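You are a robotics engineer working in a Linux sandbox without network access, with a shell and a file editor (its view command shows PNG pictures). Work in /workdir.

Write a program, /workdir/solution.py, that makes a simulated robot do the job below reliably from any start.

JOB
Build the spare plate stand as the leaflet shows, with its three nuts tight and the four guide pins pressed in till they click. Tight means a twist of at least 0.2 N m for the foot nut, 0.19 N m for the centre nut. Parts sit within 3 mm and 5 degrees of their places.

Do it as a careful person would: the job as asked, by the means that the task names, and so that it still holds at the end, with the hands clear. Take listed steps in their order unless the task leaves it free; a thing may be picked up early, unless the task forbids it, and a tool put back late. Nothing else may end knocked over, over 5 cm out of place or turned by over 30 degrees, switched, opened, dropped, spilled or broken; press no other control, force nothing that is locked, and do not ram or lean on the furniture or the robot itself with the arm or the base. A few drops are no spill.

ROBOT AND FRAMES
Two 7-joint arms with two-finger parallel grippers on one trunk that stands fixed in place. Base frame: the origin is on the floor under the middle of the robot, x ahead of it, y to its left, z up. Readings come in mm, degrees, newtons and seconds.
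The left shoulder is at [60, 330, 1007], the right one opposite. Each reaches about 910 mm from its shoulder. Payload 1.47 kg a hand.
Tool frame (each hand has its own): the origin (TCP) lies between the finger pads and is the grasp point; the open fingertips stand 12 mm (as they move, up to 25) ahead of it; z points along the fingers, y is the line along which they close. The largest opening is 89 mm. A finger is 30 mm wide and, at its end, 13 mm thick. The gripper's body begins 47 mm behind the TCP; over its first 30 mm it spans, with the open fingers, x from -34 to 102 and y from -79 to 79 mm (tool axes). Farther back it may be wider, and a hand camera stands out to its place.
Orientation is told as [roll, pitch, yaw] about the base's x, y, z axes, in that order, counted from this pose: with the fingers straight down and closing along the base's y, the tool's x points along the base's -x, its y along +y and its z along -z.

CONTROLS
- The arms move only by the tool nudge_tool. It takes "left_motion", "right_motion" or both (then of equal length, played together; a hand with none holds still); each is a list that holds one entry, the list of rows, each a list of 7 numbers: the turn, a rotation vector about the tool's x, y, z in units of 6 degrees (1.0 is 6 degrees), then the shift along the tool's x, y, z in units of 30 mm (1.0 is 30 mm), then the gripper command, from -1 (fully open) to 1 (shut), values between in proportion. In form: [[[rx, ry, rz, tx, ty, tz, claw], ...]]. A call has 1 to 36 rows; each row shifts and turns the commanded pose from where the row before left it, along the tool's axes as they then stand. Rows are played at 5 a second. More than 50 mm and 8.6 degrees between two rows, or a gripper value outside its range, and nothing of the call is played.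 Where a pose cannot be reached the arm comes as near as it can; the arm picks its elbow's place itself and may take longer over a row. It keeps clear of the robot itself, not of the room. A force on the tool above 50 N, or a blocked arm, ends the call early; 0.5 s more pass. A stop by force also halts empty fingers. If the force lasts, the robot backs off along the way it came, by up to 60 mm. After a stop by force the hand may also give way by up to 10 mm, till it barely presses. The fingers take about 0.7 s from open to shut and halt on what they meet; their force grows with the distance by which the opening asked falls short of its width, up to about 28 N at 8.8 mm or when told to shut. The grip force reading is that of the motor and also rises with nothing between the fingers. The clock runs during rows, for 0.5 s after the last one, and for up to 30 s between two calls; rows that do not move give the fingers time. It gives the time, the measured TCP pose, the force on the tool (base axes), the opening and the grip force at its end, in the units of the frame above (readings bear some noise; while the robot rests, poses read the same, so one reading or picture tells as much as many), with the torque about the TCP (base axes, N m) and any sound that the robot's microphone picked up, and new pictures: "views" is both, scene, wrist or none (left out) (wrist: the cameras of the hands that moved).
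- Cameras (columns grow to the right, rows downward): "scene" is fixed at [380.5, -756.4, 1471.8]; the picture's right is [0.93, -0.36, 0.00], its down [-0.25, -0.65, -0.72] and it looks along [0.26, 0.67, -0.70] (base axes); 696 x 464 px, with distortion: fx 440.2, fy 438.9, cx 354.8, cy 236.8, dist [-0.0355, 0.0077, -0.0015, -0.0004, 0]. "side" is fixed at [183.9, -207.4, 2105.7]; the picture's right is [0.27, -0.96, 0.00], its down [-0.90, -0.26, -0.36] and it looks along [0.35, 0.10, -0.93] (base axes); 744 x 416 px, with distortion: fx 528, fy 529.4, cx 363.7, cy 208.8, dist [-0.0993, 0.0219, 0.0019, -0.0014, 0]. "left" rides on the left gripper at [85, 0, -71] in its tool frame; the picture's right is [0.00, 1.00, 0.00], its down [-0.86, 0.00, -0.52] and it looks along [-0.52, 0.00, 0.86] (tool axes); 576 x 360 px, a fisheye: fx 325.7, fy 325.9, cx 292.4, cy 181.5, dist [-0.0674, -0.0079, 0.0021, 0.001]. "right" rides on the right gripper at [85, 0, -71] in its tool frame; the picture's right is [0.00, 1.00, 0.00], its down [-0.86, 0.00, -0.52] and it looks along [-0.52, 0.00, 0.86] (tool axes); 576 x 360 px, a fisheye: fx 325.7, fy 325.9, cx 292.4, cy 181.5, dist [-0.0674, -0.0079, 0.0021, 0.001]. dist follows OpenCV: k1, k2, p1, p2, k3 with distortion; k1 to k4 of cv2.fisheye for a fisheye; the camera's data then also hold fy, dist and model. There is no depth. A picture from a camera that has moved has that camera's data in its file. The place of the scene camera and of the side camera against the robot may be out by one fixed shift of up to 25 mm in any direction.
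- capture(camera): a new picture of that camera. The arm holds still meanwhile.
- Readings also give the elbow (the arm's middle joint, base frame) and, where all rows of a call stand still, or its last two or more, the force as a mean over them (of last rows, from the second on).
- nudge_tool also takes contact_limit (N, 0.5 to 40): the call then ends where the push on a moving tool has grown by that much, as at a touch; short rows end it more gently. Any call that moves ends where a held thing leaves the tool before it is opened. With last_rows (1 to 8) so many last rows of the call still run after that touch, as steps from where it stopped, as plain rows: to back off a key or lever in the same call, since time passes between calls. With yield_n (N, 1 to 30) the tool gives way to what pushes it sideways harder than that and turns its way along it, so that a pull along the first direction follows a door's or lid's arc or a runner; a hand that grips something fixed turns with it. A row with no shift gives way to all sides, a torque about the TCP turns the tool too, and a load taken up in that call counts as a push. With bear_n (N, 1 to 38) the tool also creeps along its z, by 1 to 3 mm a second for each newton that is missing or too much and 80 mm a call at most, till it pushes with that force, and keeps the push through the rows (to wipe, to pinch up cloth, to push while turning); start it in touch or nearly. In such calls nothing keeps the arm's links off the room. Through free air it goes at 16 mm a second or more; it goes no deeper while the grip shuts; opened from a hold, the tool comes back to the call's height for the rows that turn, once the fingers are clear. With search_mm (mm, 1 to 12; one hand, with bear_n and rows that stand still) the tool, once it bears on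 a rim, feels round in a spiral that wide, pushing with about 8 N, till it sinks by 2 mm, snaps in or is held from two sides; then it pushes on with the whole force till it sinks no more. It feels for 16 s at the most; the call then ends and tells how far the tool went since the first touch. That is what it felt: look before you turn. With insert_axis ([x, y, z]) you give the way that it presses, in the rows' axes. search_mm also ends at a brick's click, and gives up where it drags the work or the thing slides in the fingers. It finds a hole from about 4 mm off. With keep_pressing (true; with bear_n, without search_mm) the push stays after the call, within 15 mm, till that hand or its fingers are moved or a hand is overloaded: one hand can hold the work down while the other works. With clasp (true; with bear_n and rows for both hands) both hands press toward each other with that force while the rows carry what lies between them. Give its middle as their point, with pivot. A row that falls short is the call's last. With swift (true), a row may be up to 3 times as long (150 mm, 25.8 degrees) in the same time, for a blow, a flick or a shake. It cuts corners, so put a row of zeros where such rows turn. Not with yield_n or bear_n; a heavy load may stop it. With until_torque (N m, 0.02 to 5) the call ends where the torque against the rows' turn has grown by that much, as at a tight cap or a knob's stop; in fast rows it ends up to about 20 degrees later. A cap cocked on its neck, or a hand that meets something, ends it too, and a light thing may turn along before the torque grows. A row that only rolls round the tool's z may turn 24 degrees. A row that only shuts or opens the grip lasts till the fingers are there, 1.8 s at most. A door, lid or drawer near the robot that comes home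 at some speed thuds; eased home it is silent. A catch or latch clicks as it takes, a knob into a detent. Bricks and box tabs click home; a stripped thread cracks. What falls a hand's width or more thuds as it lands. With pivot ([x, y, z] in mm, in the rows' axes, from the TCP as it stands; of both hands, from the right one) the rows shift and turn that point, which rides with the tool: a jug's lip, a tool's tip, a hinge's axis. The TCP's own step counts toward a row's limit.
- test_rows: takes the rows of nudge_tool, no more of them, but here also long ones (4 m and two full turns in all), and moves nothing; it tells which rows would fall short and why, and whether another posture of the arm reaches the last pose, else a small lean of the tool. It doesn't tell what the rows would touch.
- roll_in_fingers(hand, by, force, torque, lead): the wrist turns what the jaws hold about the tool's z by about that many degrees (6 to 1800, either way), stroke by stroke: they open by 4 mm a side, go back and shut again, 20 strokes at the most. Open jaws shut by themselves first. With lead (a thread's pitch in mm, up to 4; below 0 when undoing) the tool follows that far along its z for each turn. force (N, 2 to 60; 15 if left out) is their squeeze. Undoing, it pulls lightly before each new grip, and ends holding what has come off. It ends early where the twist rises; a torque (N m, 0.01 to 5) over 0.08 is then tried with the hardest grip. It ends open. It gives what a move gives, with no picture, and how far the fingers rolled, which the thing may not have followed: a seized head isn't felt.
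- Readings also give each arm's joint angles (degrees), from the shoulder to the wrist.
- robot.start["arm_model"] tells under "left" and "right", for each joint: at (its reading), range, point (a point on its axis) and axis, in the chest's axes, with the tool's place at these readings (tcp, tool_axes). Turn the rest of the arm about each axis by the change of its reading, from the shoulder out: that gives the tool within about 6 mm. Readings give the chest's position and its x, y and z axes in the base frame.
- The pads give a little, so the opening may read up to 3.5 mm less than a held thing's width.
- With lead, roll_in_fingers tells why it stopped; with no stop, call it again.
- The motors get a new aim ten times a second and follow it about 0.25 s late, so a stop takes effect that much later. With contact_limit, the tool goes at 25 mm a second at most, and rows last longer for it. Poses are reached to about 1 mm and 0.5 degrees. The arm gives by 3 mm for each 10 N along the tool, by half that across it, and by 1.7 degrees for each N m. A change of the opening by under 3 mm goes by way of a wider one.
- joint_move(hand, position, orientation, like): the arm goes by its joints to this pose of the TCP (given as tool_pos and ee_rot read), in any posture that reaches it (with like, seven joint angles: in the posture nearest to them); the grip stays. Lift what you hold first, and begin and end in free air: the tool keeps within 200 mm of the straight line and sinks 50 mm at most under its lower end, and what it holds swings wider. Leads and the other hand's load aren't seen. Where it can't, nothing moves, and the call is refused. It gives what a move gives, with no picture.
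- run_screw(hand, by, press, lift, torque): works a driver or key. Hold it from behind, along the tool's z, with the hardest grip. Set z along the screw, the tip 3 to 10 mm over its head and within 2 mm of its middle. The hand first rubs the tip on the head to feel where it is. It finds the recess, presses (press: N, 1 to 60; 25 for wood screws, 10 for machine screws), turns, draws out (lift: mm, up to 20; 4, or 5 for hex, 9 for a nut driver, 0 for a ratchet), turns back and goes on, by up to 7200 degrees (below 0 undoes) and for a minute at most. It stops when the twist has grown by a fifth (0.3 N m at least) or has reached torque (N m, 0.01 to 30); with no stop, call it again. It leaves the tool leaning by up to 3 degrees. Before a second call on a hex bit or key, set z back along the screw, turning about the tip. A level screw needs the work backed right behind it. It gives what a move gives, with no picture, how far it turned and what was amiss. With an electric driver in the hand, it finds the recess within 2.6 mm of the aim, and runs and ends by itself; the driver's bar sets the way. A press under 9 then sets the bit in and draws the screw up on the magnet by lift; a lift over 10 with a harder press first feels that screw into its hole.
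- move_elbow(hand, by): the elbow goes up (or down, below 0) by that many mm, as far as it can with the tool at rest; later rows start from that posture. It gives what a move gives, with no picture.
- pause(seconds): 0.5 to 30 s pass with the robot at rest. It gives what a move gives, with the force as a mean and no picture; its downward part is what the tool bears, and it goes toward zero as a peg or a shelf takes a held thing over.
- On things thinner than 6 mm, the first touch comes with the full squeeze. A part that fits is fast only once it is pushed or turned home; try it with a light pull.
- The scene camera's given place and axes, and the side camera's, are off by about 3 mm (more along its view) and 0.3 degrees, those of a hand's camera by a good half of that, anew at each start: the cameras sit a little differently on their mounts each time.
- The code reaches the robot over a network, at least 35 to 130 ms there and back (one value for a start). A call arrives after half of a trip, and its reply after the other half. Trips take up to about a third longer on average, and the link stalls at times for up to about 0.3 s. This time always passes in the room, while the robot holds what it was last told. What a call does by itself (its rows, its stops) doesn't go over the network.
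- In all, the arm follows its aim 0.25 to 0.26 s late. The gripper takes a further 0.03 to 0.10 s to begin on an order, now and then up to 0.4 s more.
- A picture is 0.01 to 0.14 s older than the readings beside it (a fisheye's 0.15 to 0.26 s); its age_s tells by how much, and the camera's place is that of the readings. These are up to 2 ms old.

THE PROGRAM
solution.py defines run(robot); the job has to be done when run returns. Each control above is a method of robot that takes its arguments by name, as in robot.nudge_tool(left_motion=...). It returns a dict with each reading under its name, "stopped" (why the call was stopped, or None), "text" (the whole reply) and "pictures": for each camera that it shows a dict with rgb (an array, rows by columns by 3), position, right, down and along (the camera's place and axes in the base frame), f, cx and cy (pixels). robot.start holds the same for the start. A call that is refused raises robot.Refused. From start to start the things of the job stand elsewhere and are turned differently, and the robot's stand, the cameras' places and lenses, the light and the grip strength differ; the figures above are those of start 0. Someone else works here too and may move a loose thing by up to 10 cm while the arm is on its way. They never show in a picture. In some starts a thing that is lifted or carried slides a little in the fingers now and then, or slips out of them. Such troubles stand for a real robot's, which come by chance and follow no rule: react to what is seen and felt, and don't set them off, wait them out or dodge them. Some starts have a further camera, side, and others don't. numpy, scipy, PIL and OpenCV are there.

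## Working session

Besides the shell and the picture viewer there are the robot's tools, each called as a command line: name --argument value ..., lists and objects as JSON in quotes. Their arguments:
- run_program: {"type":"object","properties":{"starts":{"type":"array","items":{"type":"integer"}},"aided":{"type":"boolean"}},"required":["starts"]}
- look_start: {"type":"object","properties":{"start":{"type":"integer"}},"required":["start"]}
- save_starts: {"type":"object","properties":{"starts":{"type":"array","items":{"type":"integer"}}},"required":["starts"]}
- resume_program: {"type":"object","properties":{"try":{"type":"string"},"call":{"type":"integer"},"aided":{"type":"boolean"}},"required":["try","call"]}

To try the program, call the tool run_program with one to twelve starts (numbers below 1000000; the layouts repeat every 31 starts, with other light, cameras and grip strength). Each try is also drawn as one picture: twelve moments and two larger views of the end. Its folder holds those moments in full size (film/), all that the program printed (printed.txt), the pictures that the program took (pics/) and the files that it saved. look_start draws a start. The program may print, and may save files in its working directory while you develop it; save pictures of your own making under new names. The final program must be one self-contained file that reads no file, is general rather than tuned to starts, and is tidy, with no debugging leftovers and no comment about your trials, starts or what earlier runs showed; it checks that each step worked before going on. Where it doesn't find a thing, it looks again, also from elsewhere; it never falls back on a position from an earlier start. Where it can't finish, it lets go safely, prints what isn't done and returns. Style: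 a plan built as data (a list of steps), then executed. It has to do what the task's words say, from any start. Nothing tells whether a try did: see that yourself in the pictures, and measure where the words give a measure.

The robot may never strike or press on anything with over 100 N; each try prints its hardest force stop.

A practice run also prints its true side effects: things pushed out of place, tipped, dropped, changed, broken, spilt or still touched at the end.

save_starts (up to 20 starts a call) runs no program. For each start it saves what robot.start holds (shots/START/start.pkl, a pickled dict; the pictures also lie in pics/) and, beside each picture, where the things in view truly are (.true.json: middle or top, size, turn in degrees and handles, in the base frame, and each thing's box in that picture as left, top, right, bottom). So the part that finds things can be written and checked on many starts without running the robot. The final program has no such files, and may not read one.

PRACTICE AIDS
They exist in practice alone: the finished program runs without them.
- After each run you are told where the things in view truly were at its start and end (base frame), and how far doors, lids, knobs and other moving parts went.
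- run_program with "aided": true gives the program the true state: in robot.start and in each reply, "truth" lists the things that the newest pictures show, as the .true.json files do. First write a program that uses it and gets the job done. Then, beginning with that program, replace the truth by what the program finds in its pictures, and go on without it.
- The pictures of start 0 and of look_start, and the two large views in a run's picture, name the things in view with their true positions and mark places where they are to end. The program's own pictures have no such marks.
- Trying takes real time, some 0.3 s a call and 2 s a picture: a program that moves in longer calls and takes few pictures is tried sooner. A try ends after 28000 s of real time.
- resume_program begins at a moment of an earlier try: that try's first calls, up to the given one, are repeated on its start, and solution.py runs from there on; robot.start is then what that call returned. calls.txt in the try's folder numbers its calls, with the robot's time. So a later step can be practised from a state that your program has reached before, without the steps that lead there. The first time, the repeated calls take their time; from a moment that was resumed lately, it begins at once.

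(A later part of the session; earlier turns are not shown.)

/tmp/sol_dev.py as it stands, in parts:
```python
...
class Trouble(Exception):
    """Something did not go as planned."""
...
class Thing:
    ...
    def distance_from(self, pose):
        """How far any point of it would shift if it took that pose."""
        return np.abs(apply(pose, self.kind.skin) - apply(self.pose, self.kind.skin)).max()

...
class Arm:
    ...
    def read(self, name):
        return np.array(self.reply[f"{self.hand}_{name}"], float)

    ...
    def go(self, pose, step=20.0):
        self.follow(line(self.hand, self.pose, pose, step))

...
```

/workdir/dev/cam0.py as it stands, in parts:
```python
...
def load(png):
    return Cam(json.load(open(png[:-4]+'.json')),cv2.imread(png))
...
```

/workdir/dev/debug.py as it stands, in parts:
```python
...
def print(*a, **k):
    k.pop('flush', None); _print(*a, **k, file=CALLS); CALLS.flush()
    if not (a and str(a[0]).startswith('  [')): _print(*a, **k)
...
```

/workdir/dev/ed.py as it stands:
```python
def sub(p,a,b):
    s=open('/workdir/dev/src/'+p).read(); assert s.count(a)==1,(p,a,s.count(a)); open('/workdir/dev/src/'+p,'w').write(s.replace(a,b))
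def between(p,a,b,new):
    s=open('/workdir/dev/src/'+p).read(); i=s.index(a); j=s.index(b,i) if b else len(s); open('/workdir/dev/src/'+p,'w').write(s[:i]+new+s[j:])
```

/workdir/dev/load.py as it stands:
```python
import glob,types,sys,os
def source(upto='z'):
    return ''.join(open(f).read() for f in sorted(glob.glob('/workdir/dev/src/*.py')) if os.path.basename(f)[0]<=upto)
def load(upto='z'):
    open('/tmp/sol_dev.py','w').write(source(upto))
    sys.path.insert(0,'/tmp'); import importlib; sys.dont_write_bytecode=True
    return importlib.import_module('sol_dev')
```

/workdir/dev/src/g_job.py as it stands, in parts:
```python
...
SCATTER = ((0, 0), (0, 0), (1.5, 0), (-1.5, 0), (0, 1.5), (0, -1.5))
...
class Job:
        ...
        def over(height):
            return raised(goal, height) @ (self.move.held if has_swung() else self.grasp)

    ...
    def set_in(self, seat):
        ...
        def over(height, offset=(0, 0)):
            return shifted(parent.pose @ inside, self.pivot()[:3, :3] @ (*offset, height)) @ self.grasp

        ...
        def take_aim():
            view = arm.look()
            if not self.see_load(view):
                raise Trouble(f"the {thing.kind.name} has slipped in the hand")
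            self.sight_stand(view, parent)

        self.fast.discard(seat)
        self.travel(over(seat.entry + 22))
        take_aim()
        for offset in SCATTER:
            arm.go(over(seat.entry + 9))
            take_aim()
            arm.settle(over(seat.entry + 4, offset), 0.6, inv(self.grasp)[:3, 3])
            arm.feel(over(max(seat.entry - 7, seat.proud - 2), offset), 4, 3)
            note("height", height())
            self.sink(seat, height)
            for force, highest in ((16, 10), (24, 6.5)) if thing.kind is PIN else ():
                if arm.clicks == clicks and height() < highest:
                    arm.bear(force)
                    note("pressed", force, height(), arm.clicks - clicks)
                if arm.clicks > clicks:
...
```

```bash
cd /workdir; cat > /tmp/e.py <<'E'
exec(open('dev/ed.py').read())
sub('g_job.py','''        for offset in SCATTER:
            arm.go(over(seat.entry + 9))
            take_aim()
''','''        for tried, offset in enumerate(SCATTER):
            arm.go(over(seat.entry + 9))
            take_aim()
            if tried and thing.distance_from(arm.pose @ inv(self.move.held)) > 6:
                raise Trouble(f"the {thing.kind.name} has shifted in the hand and does not go into its place")
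''')
E
python /tmp/e.py; for s in 80 90 84; do echo == $s; grep -v "^[0-9]" runs/031_start$s/trace.txt | grep "STEP\|stand \|strokes\|twists" | awk '/STEP 2 /,/STEP 13/' | cut -c1-150; done
```

```text
== 80
  [50 85] STEP 2 set the column on the base
  [67 131] stand 1.0 [ 0.06 -0.23  0.01  0.    0.    0.06]
  [67 131] fit take_aim sight_stand base [529.41  75.38 740.01   0.     0.    90.  ] change [ 0.    0.    0.01 -0.    0.    0.  ] sup 1.0
  [70 133] stand 1.0 [-0.02 -0.09 -0.    0.    0.   -0.  ]
  [70 133] fit take_aim sight_stand base [529.51  75.37 740.01   0.     0.    89.99] change [ 0. -0. -0. -0.  0. -0.] sup 1.0
  [79 142] STEP 3 make room for the foot nuts
  [79 142] STEP 4 put on the first foot nut
  [94 167] stand 0.85 [-0.66 -0.09 -0.06 -0.    0.    0.15]
  [94 167] fit take_aim sight_stand base [529.66  74.59 739.94  -0.     0.    90.22] change [ 0.06 -0.12 -0.07 -0.   -0.    0.08] sup 0.77
  [97 170] stand 0.89 [ 0.08  0.13 -0.05 -0.    0.   -0.14]
  [97 170] fit take_aim sight_stand base [529.53  74.7  739.85  -0.     0.01  90.03] change [ 0.    0.03 -0.09 -0.01 -0.   -0.05] sup 0.84
  [105 178] STEP 5 tighten the first foot nut
  [105 178] strokes left -25.0 299.31 239.31 249.31
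  [108 183] stand 0.89 [-0.33  0.12  0.03 -0.01  0.    0.06]
  [108 183] fit tighten sight_stand base [529.49  74.17 739.84  -0.     0.01  90.06] change [ 0.09 -0.2  -0.01 -0.   -0.   -0.04] sup 0.97
  [187 384] twists 5.28 [ 0.02 -0.01 -0.01  0.03 -0.04 -0.05  0.01 -0.03  0.05 -0.02  0.03 -0.05]
  [209 418] twists 6.0 [0.29 0.16 0.13 0.07 0.27 0.35 0.34 0.21 0.2  0.11 0.12 0.07]
  [213 422] stand 0.9 [ 0.53  1.3   0.05 -0.    0.    0.8 ]
  [213 422] STEP 6 put on the second foot nut
  [228 452] stand 0.82 [ 0.76  0.09 -0.03  0.01 -0.   -0.23]
  [228 452] fit take_aim sight_stand base [527.73  75.46 739.76  -0.01   0.01  90.47] change [-0.35  0.01 -0.08  0.01 -0.   -0.15] sup 0.81
  [231 456] stand 0.84 [ 0.21 -0.9  -0.04  0.01 -0.    0.14]
  [231 456] fit take_aim sight_stand base [528.44  75.69 739.66  -0.01   0.    90.44] change [-0.2   0.   -0.1   0.01  0.   -0.17] sup 0.86
  [238 463] STEP 7 tighten the second foot nut
  [238 463] strokes left -25.0 124.68 54.68 104.68
  [241 469] stand 0.87 [ 0.49  0.49 -0.06  0.    0.    0.23]
  [241 469] fit tighten sight_stand base [527.78  76.16 739.61  -0.01   0.    90.66] change [-0.16 -0.01 -0.05  0.   -0.   -0.01] sup 0.96
  [320 683] twists 6.11 [0.28 0.28 0.21 0.03 0.03 0.27 0.2  0.28 0.08 0.1  0.08 0.18]
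  [324 688] stand 0.92 [-0.13 -0.06  0.01  0.   -0.   -0.14]
  [324 688] STEP 8 put the slide in the column
  [339 709] stand 0.99 [-0.71 -0.19  0.02  0.01  0.    0.28]
  [339 709] fit take_aim sight_stand column [527.6   76.22 753.     0.     0.    90.66] change [ 0.22  0.29 -0.   -0.    0.   -0.08] sup 0.99
  [342 712] stand 0.97 [-0.38  0.31  0.02  0.01  0.    0.09]
  [342 712] fit take_aim sight_stand column [527.54  76.17 752.99   0.01   0.    90.66] change [ 0.24  0.34 -0.01 -0.    0.   -0.09] sup 0.94
  [350 722] STEP 9 bring far parts nearer
  [350 722] STEP 10 lay the carrier on the slide
  [366 743] stand 0.98 [-0.38  0.28  0.    0.    0.    0.04]
  [369 745] stand 0.98 [ 0.29 -0.2   0.    0.    0.   -0.04]
  [377 754] STEP 11 put on the centre nut
  [393 776] stand 0.94 [-0.41  0.34  0.1  -0.02 -0.    0.01]
  [393 776] fit take_aim sight_stand slide [526.82  75.87 834.     0.     0.    90.66] change [-0.05  0.71  0.01 -0.    0.    0.01] sup 0.0
  [396 778] stand 0.95 [-0.08 -0.14  0.08 -0.03  0.   -0.02]
  [396 778] fit take_aim sight_stand slide [526.94  75.33 834.    -0.     0.    90.6 ] change [-0.07  0.24  0.01 -0.   -0.   -0.02] sup 0.0
  [404 786] STEP 12 tighten the centre nut
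  [405 793] strokes right 0.0 280.94 160.94 220.94
  [409 802] stand 0.81 [-0.14 -0.45  0.09  0.   -0.02  0.09]
  [409 802] fit tighten sight_stand slide [527.54  74.92 833.99   0.    -0.    90.95] change [ 0.07 -0.03 -0.    0.    0.    0.24] sup 0.97
  [472 1033] twists 8.01 [ 0.19  0.33  0.15  0.15  0.13  0.    0.12  0.31  0.16  0.14  0.13 -0.02]
  [486 1049] twists 8.17 [0.09 0.28 0.18 0.17 0.12 0.03 0.12 0.25 0.16 0.07 0.12 0.04]
  [490 1052] stand 0.84 [ 0.51 -0.15  0.04 -0.01  0.   -0.78]
  [490 1052] STEP 13 lay rail 1
== 90
  [48 88] STEP 2 set the column on the base
  [64 133] stand 1.0 [ 0.    0.11  0.    0.   -0.   -0.03]
  [64 133] fit take_aim sight_stand base [529.81  25.57 740.     0.    -0.    89.86] change [-0. -0.  0.  0.  0. -0.] sup 1.0
  [67 136] stand 1.0 [ 0.   -0.05 -0.01 -0.   -0.    0.03]
  [67 136] fit take_aim sight_stand base [529.86  25.57 739.99  -0.    -0.    89.89] change [-0.    0.   -0.01  0.   -0.    0.  ] sup 1.0
  [76 146] STEP 3 make room for the foot nuts
  [76 146] STEP 4 put on the first foot nut
  [92 171] stand 0.83 [-0.5  -0.68 -0.11 -0.    0.01 -0.01]
  [92 171] fit take_aim sight_stand base [530.28  24.89 739.91  -0.     0.    90.03] change [-0.26 -0.17 -0.09 -0.   -0.    0.14] sup 0.74
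  [95 174] stand 0.87 [ 0.29 -0.04 -0.1  -0.    0.01 -0.23]
  [95 174] fit take_aim sight_stand base [530.22  24.95 739.83  -0.     0.01  90.04] change [-0.1  -0.22 -0.07 -0.   -0.    0.25] sup 0.8
  [101 182] STEP 5 tighten the first foot nut
  [101 182] strokes left 39.0 124.22 64.22 104.22
  [104 192] stand 0.79 [ 0.54  0.03 -0.   -0.    0.    0.01]
  [104 192] fit tighten sight_stand base [530.02  24.75 739.79  -0.     0.01  89.93] change [-0.16 -0.74 -0.04 -0.   -0.   -0.12] sup 1.0
  [159 322] twists 3.25 [ 0.03  0.    0.02 -0.04  0.   -0.    0.01  0.04 -0.02 -0.02  0.02  0.  ]
  [183 366] twists 4.11 [ 0.03  0.01 -0.02  0.01 -0.01 -0.03  0.02 -0.01 -0.02 -0.    0.04  0.05]
  [219 447] twists 6.1 [-0.01  0.32  0.42  0.42  0.28  0.31  0.15  0.07  0.43  0.4   0.36  0.22]
  [223 452] stand 0.91 [ 1.69  1.83 -0.01  0.01  0.01  0.97]
  [223 452] STEP 6 put on the second foot nut
  [239 477] STEP 6 put on the second foot nut
  [313 618] STEP 6 put on the second foot nut
  [351 688] stand 0.77 [-0.22  0.22 -0.01  0.   -0.    0.23]
  [351 688] fit take_aim sight_stand base [527.83  26.09 739.7   -0.    -0.    91.05] change [-0.15 -0.13 -0.09  0.01  0.   -0.09] sup 0.87
  [354 691] stand 0.84 [ 0.19  0.04 -0.02  0.01 -0.    0.14]
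  [354 691] fit take_aim sight_stand base [527.68  26.23 739.63  -0.    -0.01  91.15] change [-0.11 -0.05 -0.07  0.    0.   -0.04] sup 0.87
  [364 702] STEP 7 tighten the second foot nut
  [365 710] strokes right -25.0 120.67 70.67 110.67
  [368 718] stand 0.85 [-1.25 -0.42 -0.02 -0.   -0.    0.12]
  [368 718] fit tighten sight_stand base [528.12  24.92 739.61  -0.    -0.01  91.25] change [-0.01 -0.07 -0.01  0.   -0.   -0.02] sup 0.91
  [385 738] twists 0.17 [-0.01  0.01  0.04 -0.    0.02  0.04  0.05  0.01  0.02  0.01]
  [481 984] twists 6.15 [0.29 0.26 0.09 0.3  0.42 0.44 0.11 0.25 0.22 0.1 ]
  [485 990] stand 0.95 [-0.12 -0.03  0.06  0.    0.   -0.36]
  [485 990] STEP 8 put the slide in the column
  [501 1021] stand 0.99 [1.07 0.55 0.03 0.   0.01 0.03]
  [501 1021] fit take_aim sight_stand column [527.76  25.78 752.99   0.     0.    90.76] change [ 0.07  0.5  -0.   -0.    0.    0.  ] sup 0.99
  [504 1024] stand 0.98 [-0.76 -0.19  0.03  0.    0.    0.  ]
  [504 1024] fit take_aim sight_stand column [528.02  25.47 752.98   0.     0.    90.79] change [ 0.05  0.45 -0.01 -0.    0.    0.02] sup 0.97
  [517 1042] stand 0.98 [-0.15  0.3   0.03  0.    0.    0.06]
  [517 1042] fit take_aim sight_stand column [527.78  25.7  752.98   0.     0.    90.86] change [ 0.06  0.38 -0.   -0.    0.    0.02] sup 0.99
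  [525 1054] STEP 9 bring far parts nearer
  [525 1054] STEP 10 lay the carrier on the slide
  [543 1087] stand hidden
  [546 1090] stand hidden
  [555 1100] STEP 11 put on the centre nut
  [571 1128] stand 0.95 [-0.27  0.25  0.07 -0.01  0.01 -0.23]
  [571 1128] fit take_aim sight_stand slide [527.4   24.99 833.97   0.    -0.    89.93] change [ 0.01 -0.53 -0.01  0.    0.   -0.58] sup 0.84
  [574 1130] stand 0.95 [ 0.56  0.02  0.01 -0.01  0.01  0.6 ]
  [574 1130] fit take_aim sight_stand slide [527.18  25.37 833.98   0.    -0.    90.71] change [-0.2  -0.19  0.01  0.   -0.    0.18] sup 0.0
  [584 1141] STEP 12 tighten the centre nut
  [584 1141] strokes left 0.0 206.92 86.92 146.92
  [587 1145] stand 0.92 [ 0.14  0.08  0.11 -0.01  0.   -0.06]
  [587 1145] fit tighten sight_stand slide [527.05  25.75 833.97  -0.    -0.    90.61] change [-0.26  0.05  0.    0.   -0.    0.14] sup 0.0
  [640 1325] twists 6.06 [0.15 0.12 0.03 0.39 0.3  0.18 0.25 0.12 0.06 0.27 0.3  0.23]
  [644 1329] stand 0.87 [ 0.09 -0.32  0.01  0.02  0.01 -0.92]
  [644 1329] STEP 13 lay rail 1
== 84
  [48 86] STEP 2 set the column on the base
  [66 136] stand 1.0 [-0.31 -0.28 -0.   -0.   -0.   -0.03]
  [69 139] stand 1.0 [ 0.18 -0.09 -0.    0.   -0.    0.05]
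  [69 139] fit take_aim sight_stand base [ 629.59 -125.36  740.      0.     -0.     90.03] change [ 0.  0. -0.  0.  0.  0.] sup 1.0
  [79 150] STEP 3 make room for the foot nuts
  [79 150] STEP 4 put on the first foot nut
  [94 172] stand 0.82 [ 0.07 -0.88 -0.1   0.    0.01  0.09]
  [94 172] fit take_aim sight_stand base [ 630.55 -125.42  739.9     0.      0.01   90.26] change [ 0.08 -0.13 -0.1  -0.01  0.    0.14] sup 0.71
  [97 175] stand 0.88 [-0.42  0.26 -0.09 -0.    0.   -0.13]
  [97 175] fit take_aim sight_stand base [ 630.21 -126.    739.82    0.      0.01   90.12] change [-0.08 -0.16 -0.08 -0.   -0.   -0.01] sup 0.85
  [106 185] STEP 5 tighten the first foot nut
  [106 185] strokes left 39.0 126.45 56.45 106.45
  [109 195] stand 0.82 [ 1.15  0.45 -0.01  0.01  0.01 -0.04]
  [109 195] fit tighten sight_stand base [ 629.6  -125.49  739.8     0.      0.01   89.96] change [-0.16 -0.64 -0.03 -0.   -0.   -0.12] sup 1.0
  [184 400] twists 5.81 [ 0.03  0.    0.04 -0.05 -0.02 -0.01 -0.01  0.01 -0.02  0.01  0.02  0.01]
  [200 420] twists 6.17 [0.32 0.27 0.33 0.22 0.15 0.12 0.21 0.35 0.3  0.05 0.21 0.05]
  [204 425] stand 0.91 [0.49 1.5  0.03 0.01 0.   0.76]
  [204 425] STEP 6 put on the second foot nut
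  [220 453] stand 0.78 [-1.15 -0.07 -0.02  0.   -0.    0.26]
  [220 453] fit take_aim sight_stand base [ 628.08 -126.31  739.79    0.      0.01   90.93] change [-0.1  -0.16 -0.01 -0.    0.   -0.06] sup 0.76
  [223 456] stand 0.89 [ 0.15 -0.36  0.02  0.    0.   -0.06]
  [223 456] fit take_aim sight_stand base [ 628.39 -126.15  739.8     0.      0.01   90.82] change [-0.05 -0.    0.02 -0.    0.   -0.04] sup 0.88
  [232 465] STEP 7 tighten the second foot nut
  [232 465] strokes right -25.0 122.46 62.46 112.46
  [235 471] stand 0.87 [ 0.27 -0.28  0.01  0.    0.   -0.  ]
  [235 471] fit tighten sight_stand base [ 628.67 -125.73  739.81    0.      0.02   90.83] change [-0.    0.15  0.01 -0.    0.    0.01] sup 0.91
  [322 690] twists 6.01 [0.25 0.3  0.42 0.26 0.27 0.16 0.03 0.15 0.2  0.32 0.28 0.22]
  [326 696] stand 0.88 [-0.36  0.07  0.05  0.    0.   -0.13]
  [326 696] STEP 8 put the slide in the column
  [344 721] stand 0.97 [ 1.18  1.26  0.02  0.   -0.   -0.1 ]
  [347 724] stand 0.97 [-0.37  0.16  0.02  0.   -0.    0.01]
  [359 740] STEP 9 bring far parts nearer
  [359 740] STEP 10 lay the carrier on the slide
  [375 762] stand 0.91 [ 0.6  -0.41  0.01  0.   -0.    0.14]
  [378 764] stand 0.92 [-0.07  0.11  0.01  0.   -0.    0.01]
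  [391 779] STEP 11 put on the centre nut
  [408 802] stand 0.83 [ 0.15 -0.65  0.16 -0.04  0.01  0.03]
  [408 802] fit take_aim sight_stand slide [ 628.46 -125.32  834.      0.     -0.     91.27] change [ 0.52 -0.16 -0.    0.    0.   -0.29] sup 0.98
  [411 804] stand 0.79 [ 0.19  0.39  0.17 -0.04  0.01  0.26]
  [417 810] STEP 12 tighten the centre nut
  [417 810] strokes right 0.0 259.83 139.83 199.83
  [420 814] stand 0.75 [-0.18  0.07  0.22 -0.03  0.02  0.1 ]
  [420 814] fit tighten sight_stand slide [ 628.17 -125.2   834.      0.      0.     91.03] change [ 0.16  0.12  0.   -0.    0.   -0.59] sup 1.0
  [473 993] twists 6.34 [0.19 0.15 0.05 0.04 0.25 0.23 0.2  0.17 0.1  0.11 0.23 0.36]
  [477 996] stand 0.7 [-0.33  0.02  0.14 -0.02  0.    0.28]
  [477 996] STEP 13 lay rail 1
```

```bash
cd /workdir; awk '$1>=180 && $1<=223' runs/031_start90/trace.txt | cut -c1-200; python - <<'E'
import pickle
L=pickle.load(open('/workdir/runs/031_start90/views.pkl','rb'))
for e in L:
    if 90<e['call']<240: print(e['call'],[(t['name'],t['centre'],t['yaw']) for t in e['truth'] if t['name'] in('stand base','stand column','foot nut')])
E
```

```text
180 362.2 nudge l1  [529.7, 107.7, 792.7] [0.3, 38.7, 79.4] F[-0.7, -1.6, 1.5] T[0.01, 0.31, -0.02] w26.9 27.7 J[2, 27, 12]  
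181 363.1 nudge l1  [529.8, 107.7, 792.7] [0.4, 38.7, 74.7] F[2.8, -2.8, -0.4] T[0.13, 0.22, 0.01] w26.9 28.2 J[2, 29, 11]  
182 363.9 nudge l1  [530.3, 107.6, 792.7] [0.4, 38.7, 69.3] F[0.7, -0.7, 0.1] T[0.18, 0.22, 0.04] w26.9 28.1 J[2, 31, 11]  
183 365.5 nudge l1  [530.8, 107.6, 792.7] [0.6, 38.7, 64.8] F[-2.8, 2.2, 1.1] T[0.22, 0.27, 0.03] w26.9 28.1 J[2, 32, 11]  
184 368.1 nudge l9  [526.9, 107.7, 793.0] [-0.6, 39.5, 123.7] F[0.6, 0.7, 0.4] T[-0.02, -0.03, 0.03] w40.2 0.0 J[4, 20, 21]  
185 371.0 nudge l10 {'until_torque': 0.22} [530.2, 106.4, 793.7] [0.7, 39.3, 64.5] F[-5.3, -0.8, 5.5] T[0.12, 0.17, -0.01] w27.2 28.0 J[0, 33, 13]  
186 374.1 nudge l9  [528.0, 108.4, 792.4] [0.0, 39.0, 124.2] F[0.4, 0.3, -0.8] T[-0.01, -0.01, -0.03] w40.6 0.0 J[2, 20, 24]  
187 376.9 nudge l10 {'until_torque': 0.22} [529.8, 106.7, 792.5] [0.5, 39.0, 64.3] F[-3.9, -2.0, -0.7] T[0.11, 0.04, -0.02] w27.3 27.9 J[-2, 33, 15]  
188 380.0 nudge l9  [526.7, 109.8, 794.0] [0.1, 39.1, 124.3] F[0.7, 0.6, -0.1] T[0.02, 0.01, 0.0] w40.3 0.1 J[0, 20, 26]  
189 382.8 nudge l10 {'until_torque': 0.22} [529.8, 106.6, 792.7] [0.6, 38.9, 64.5] F[-4.0, 1.4, 1.0] T[0.01, -0.16, 0.03] w27.1 28.1 J[-3, 33, 17]  
190 385.9 nudge l9  [525.8, 107.8, 793.5] [-0.2, 38.8, 124.0] F[-0.2, 0.5, -0.9] T[-0.02, 0.0, 0.0] w40.5 0.1 J[-2, 21, 28]  
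191 388.7 nudge l10 {'until_torque': 0.22} [529.5, 106.8, 792.0] [0.7, 39.2, 64.5] F[-8.9, 0.3, 4.3] T[0.13, 0.1, -0.04] w27.1 28.2 J[-4, 34, 18]  
192 391.8 nudge l9  [527.8, 108.2, 792.3] [0.4, 39.2, 124.2] F[-0.6, 0.4, -0.5] T[-0.02, 0.04, -0.02] w40.3 0.1 J[-5, 21, 30]  
193 394.8 nudge l10 {'until_torque': 0.22} [528.9, 105.9, 793.4] [0.4, 38.8, 64.5] F[-1.9, -1.9, 1.9] T[-0.04, -0.04, -0.04] w27.3 28.1 J[-6, 33, 20]  
194 397.9 nudge l9  [525.7, 108.6, 792.2] [-0.3, 38.9, 124.1] F[0.6, -0.2, 0.0] T[0.01, 0.03, -0.03] w40.2 0.1 J[-7, 22, 33]  
195 401.0 nudge l10 {'until_torque': 0.22} [529.3, 106.9, 793.0] [0.8, 39.1, 64.5] F[-7.4, 0.4, 4.1] T[0.07, 0.21, 0.03] w27.1 27.9 J[-8, 34, 22]  
196 404.0 nudge l9  [526.9, 108.9, 793.4] [0.1, 39.1, 124.4] F[-0.4, -0.5, -0.2] T[-0.03, -0.03, 0.02] w40.4 0.2 J[-10, 22, 36]  
197 406.9 nudge l10 {'until_torque': 0.22} [528.9, 106.2, 793.1] [0.7, 39.1, 64.4] F[-7.6, -0.3, 1.6] T[-0.01, 0.22, 0.01] w27.1 28.1 J[-9, 34, 24]  
198 409.9 nudge l9  [526.0, 107.1, 792.7] [-0.1, 39.1, 124.3] F[1.0, 0.3, 1.1] T[0.01, -0.01, 0.0] w40.1 0.1 J[-12, 23, 39]  
199 412.8 nudge l10 {'until_torque': 0.22} [528.4, 105.9, 792.0] [0.8, 39.1, 64.5] F[-7.5, -0.9, 1.7] T[0.08, 0.16, 0.0] w27.4 28.1 J[-11, 35, 26]  
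200 415.9 nudge l9  [527.5, 108.9, 793.9] [-0.3, 38.7, 123.8] F[0.3, 0.8, -0.5] T[-0.02, -0.02, 0.02] w39.5 0.1 J[-15, 24, 42]  
201 418.7 nudge l10 {'until_torque': 0.22} [528.4, 106.5, 792.8] [1.0, 39.6, 64.9] F[-8.4, 0.5, 3.6] T[0.08, 0.25, -0.02] w27.6 27.8 J[-13, 35, 28]  
202 421.8 nudge l9  [526.2, 108.0, 792.8] [0.4, 39.2, 124.5] F[-0.2, -0.2, -0.8] T[-0.03, -0.04, -0.01] w40.3 0.1 J[-18, 26, 46]  
203 425.6 nudge l10 {'until_torque': 0.22} [528.3, 105.8, 793.1] [0.7, 39.3, 64.4] F[-7.8, 1.0, 4.9] T[0.05, 0.16, -0.02] w27.9 27.8 J[-15, 36, 30]  
204 428.8 nudge l9  [527.3, 109.0, 793.4] [-0.2, 38.8, 124.2] F[-0.5, 0.2, 0.7] T[0.03, 0.05, -0.02] w40.2 0.1 J[-22, 28, 50]  
205 432.4 nudge l10 {'until_torque': 0.22} [526.9, 104.1, 792.1] [0.8, 39.7, 64.7] F[-9.4, -2.5, 2.8] T[-0.02, 0.23, 0.19] w27.5 27.5 J[-17, 37, 33]  
206 435.6 nudge l9  [525.6, 108.1, 792.7] [0.2, 38.9, 124.3] F[-0.1, -1.0, 0.0] T[0.02, -0.01, 0.03] w40.0 0.1 J[-26, 30, 54]  
207 436.6 nudge l1  [523.9, 106.8, 793.0] [0.3, 38.8, 124.1] F[-4.5, 1.1, 2.9] T[-0.06, 0.16, -0.02] w28.0 27.9 J[-26, 30, 54]  
208 437.4 nudge l1  [524.3, 106.7, 792.9] [0.3, 39.1, 119.4] F[-0.3, -4.0, -0.1] T[-0.17, 0.18, -0.03] w27.3 27.3 J[-29, 30, 56]  
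209 438.3 nudge l1  [525.3, 106.2, 792.9] [0.3, 39.0, 115.0] F[0.8, -3.8, 0.3] T[-0.09, 0.07, 0.3] w27.3 27.9 J[-27, 28, 52]  
210 439.1 nudge l1  [525.7, 105.9, 792.9] [0.6, 38.9, 110.1] F[0.0, -4.2, 0.8] T[-0.06, 0.13, 0.4] w27.3 27.8 J[-25, 27, 48]  
211 440.0 nudge l1  [526.2, 105.3, 793.1] [0.5, 39.1, 104.9] F[-0.8, -5.5, 0.3] T[-0.12, 0.11, 0.4] w27.6 27.7 J[-25, 27, 45]  
212 440.8 nudge l1  [526.2, 105.8, 793.1] [0.5, 38.9, 100.2] F[-2.3, -1.6, -0.6] T[-0.03, 0.06, 0.27] w28.0 28.7 J[-24, 27, 43]  
213 441.7 nudge l1  [526.3, 105.0, 793.2] [0.3, 39.2, 94.8] F[-0.7, -5.4, 0.5] T[-0.11, 0.0, 0.29] w28.0 27.9 J[-23, 28, 41]  
214 442.5 nudge l1  [526.1, 104.4, 793.0] [0.3, 39.4, 89.5] F[1.2, -5.6, 0.4] T[-0.18, 0.06, 0.13] w27.7 27.7 J[-23, 29, 40]  
215 443.4 nudge l1  [526.2, 105.1, 793.1] [0.4, 39.0, 84.5] F[-0.3, -2.4, -0.1] T[0.01, 0.19, 0.06] w27.0 27.4 J[-22, 30, 38]  
216 444.2 nudge l1  [526.6, 104.5, 793.2] [0.3, 38.6, 80.1] F[-2.0, -3.2, 0.3] T[-0.08, -0.1, 0.42] w27.0 27.9 J[-21, 31, 37]  
217 445.0 nudge l1  [526.6, 104.5, 793.1] [0.1, 38.9, 74.9] F[-3.2, -1.9, -0.2] T[0.02, 0.09, 0.39] w27.7 28.0 J[-20, 33, 36]  
218 445.9 nudge l1  [526.3, 103.8, 793.0] [0.3, 39.0, 69.9] F[-1.8, -2.3, 1.0] T[-0.06, -0.02, 0.35] w27.7 27.6 J[-20, 35, 35]  
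219 446.7 nudge l1  [526.8, 104.8, 793.2] [0.4, 38.9, 64.9] F[-0.8, -2.2, -0.2] T[-0.01, 0.12, 0.21] w28.4 27.6 J[-19, 36, 35]  
220 448.8 nudge l6  [528.6, 109.6, 794.6] [-0.2, 39.1, 103.7] F[-0.3, 0.3, -0.1] T[0.01, 0.0, 0.0] w39.5 0.1 J[-26, 27, 46]  
221 450.6 nudge l6  [528.6, 110.3, 906.1] [-0.3, 39.0, 103.6] F[1.2, -0.3, 0.0] T[-0.01, -0.03, -0.03] w39.5 0.2 J[-29, 7, 46]  
222 451.8 pause l {'seconds': 0.5} [528.5, 109.6, 905.6] [-0.2, 39.1, 103.5] F[-0.2, 0.0, 0.7] T[0.01, 0.01, -0.01] w39.5 0.0 J[-29, 7, 46]  
92 [('stand column', [530.0, 25.0, 821.0], -90.0), ('foot nut', [562.0, 287.0, 748.0], -129.0), ('foot nut', [530.0, 101.0, 803.0], 116.0), ('stand base', [530.0, 25.0, 757.0], -90.0)]
95 [('stand column', [530.0, 25.0, 821.0], -90.0), ('foot nut', [562.0, 287.0, 748.0], -129.0), ('foot nut', [529.0, 103.0, 792.0], 116.0), ('stand base', [530.0, 25.0, 757.0], -90.0)]
101 [('stand column', [530.0, 25.0, 821.0], -90.0), ('foot nut', [562.0, 287.0, 748.0], -129.0), ('foot nut', [530.0, 103.0, 773.0], 116.0), ('stand base', [530.0, 25.0, 757.0], -90.0)]
104 [('stand column', [530.0, 25.0, 821.0], -90.0), ('foot nut', [562.0, 287.0, 748.0], -129.0), ('foot nut', [530.0, 103.0, 773.0], 116.0), ('stand base', [530.0, 25.0, 757.0], -90.0)]
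223 [('stand column', [528.0, 26.0, 821.0], -89.0), ('foot nut', [562.0, 287.0, 748.0], -129.0), ('foot nut', [526.0, 103.0, 767.0], 96.0), ('stand base', [528.0, 26.0, 757.0], -89.0)]
226 [('stand column', [528.0, 26.0, 821.0], -89.0), ('foot nut', [562.0, 287.0, 748.0], -129.0), ('foot nut', [526.0, 103.0, 767.0], 96.0), ('stand base', [528.0, 26.0, 757.0], -89.0)]
230 [('stand column', [528.0, 26.0, 821.0], -89.0), ('foot nut', [562.0, 287.0, 748.0], -129.0), ('foot nut', [526.0, 103.0, 767.0], 96.0), ('stand base', [528.0, 26.0, 757.0], -89.0)]
234 [('stand column', [528.0, 26.0, 821.0], -89.0), ('foot nut', [562.0, 287.0, 748.0], -129.0), ('foot nut', [526.0, 103.0, 767.0], 96.0), ('stand base', [528.0, 26.0, 757.0], -89.0)]
```

```bash
cd /workdir; ls; ls dev dev/src; wc -l dev/src/*; cat dev/mk.py
```

```text
dev
pics
runs
shots
solution.py
start0
tt.py
dev:
bias.py
cam0.py
debug.py
e1.py
e2.py
e3.py
e4.py
e5.py
e6.py
e7.py
ed.py
f1.py
f2.py
f3.py
h1.py
h2.py
h3.py
h4.py
h5.py
h6.py
lib0.py
lib1.py
load.py
m1.py
m2.py
mk.py
mont.py
off.py
p1.py
p2.py
pt.py
r1.py
r2.py
r3.py
s1.py
shape.py
slips.py
src
src_bak1
src_bak2
src_bak3
src_bak4
src_bak5
src_bak6
tr.sh
v2.py
v3.py
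v4.py
vt.py
vv.py
x1.py
x2.py
x3.py
x4.py
x5.py
x6.py
x7.py
x8.py

dev/src:
a_geometry.py
b_parts.py
c_vision.py
d_arm.py
e_bench.py
f_planner.py
g_job.py
  200 dev/src/a_geometry.py
  108 dev/src/b_parts.py
  244 dev/src/c_vision.py
  224 dev/src/d_arm.py
  209 dev/src/e_bench.py
  363 dev/src/f_planner.py
  574 dev/src/g_job.py
 1922 total
# usage: mk.py [final] | [from=RUN:STEP] [last=N] [exp=file] [quiet]
import sys,pickle,base64,zlib
sys.path.insert(0,'/workdir/dev')
from load import source
a=dict(x.split('=') if '=' in x else (x,1) for x in sys.argv[1:])
s=source()
if 'final' not in a:
    first,state,call=0,'',0
    if 'from' in a:
        run,step=a['from'].split(':'); step=step if step=='end' else int(step)
        call,d=pickle.load(open(f'/workdir/runs/{run}/states.pkl','rb'))[step]; first=int(a.get('first',0 if step=='end' else step))
        if 'forget' in a:
            i=[n for n,p,l in d['things']].index(a['forget']); d['things'].pop(i); d['seated']={k:v-(v>i) for k,v in d['seated'].items()}; d['last'][a['forget']]=__import__('numpy').array(eval(a['at'])+(740.,))
        call=int(a.get('call',call)); d['arm']=a.get('arm',d['arm'])
        state=base64.b64encode(zlib.compress(pickle.dumps(d))).decode(); print('resume',run,'call',call)
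    s+=f"\n\nSKIP=[{a.get('skip','')}]\nFIRST,LAST,CALL0,STATE,VERBOSE={first},{a.get('last')},{call},'{state}',{'quiet' not in a}\n"+open('/workdir/dev/debug.py').read()
    if 'exp' in a: s+=open(a['exp']).read()
open('/workdir/solution.py','w').write(s); compile(s,'solution.py','exec')
```

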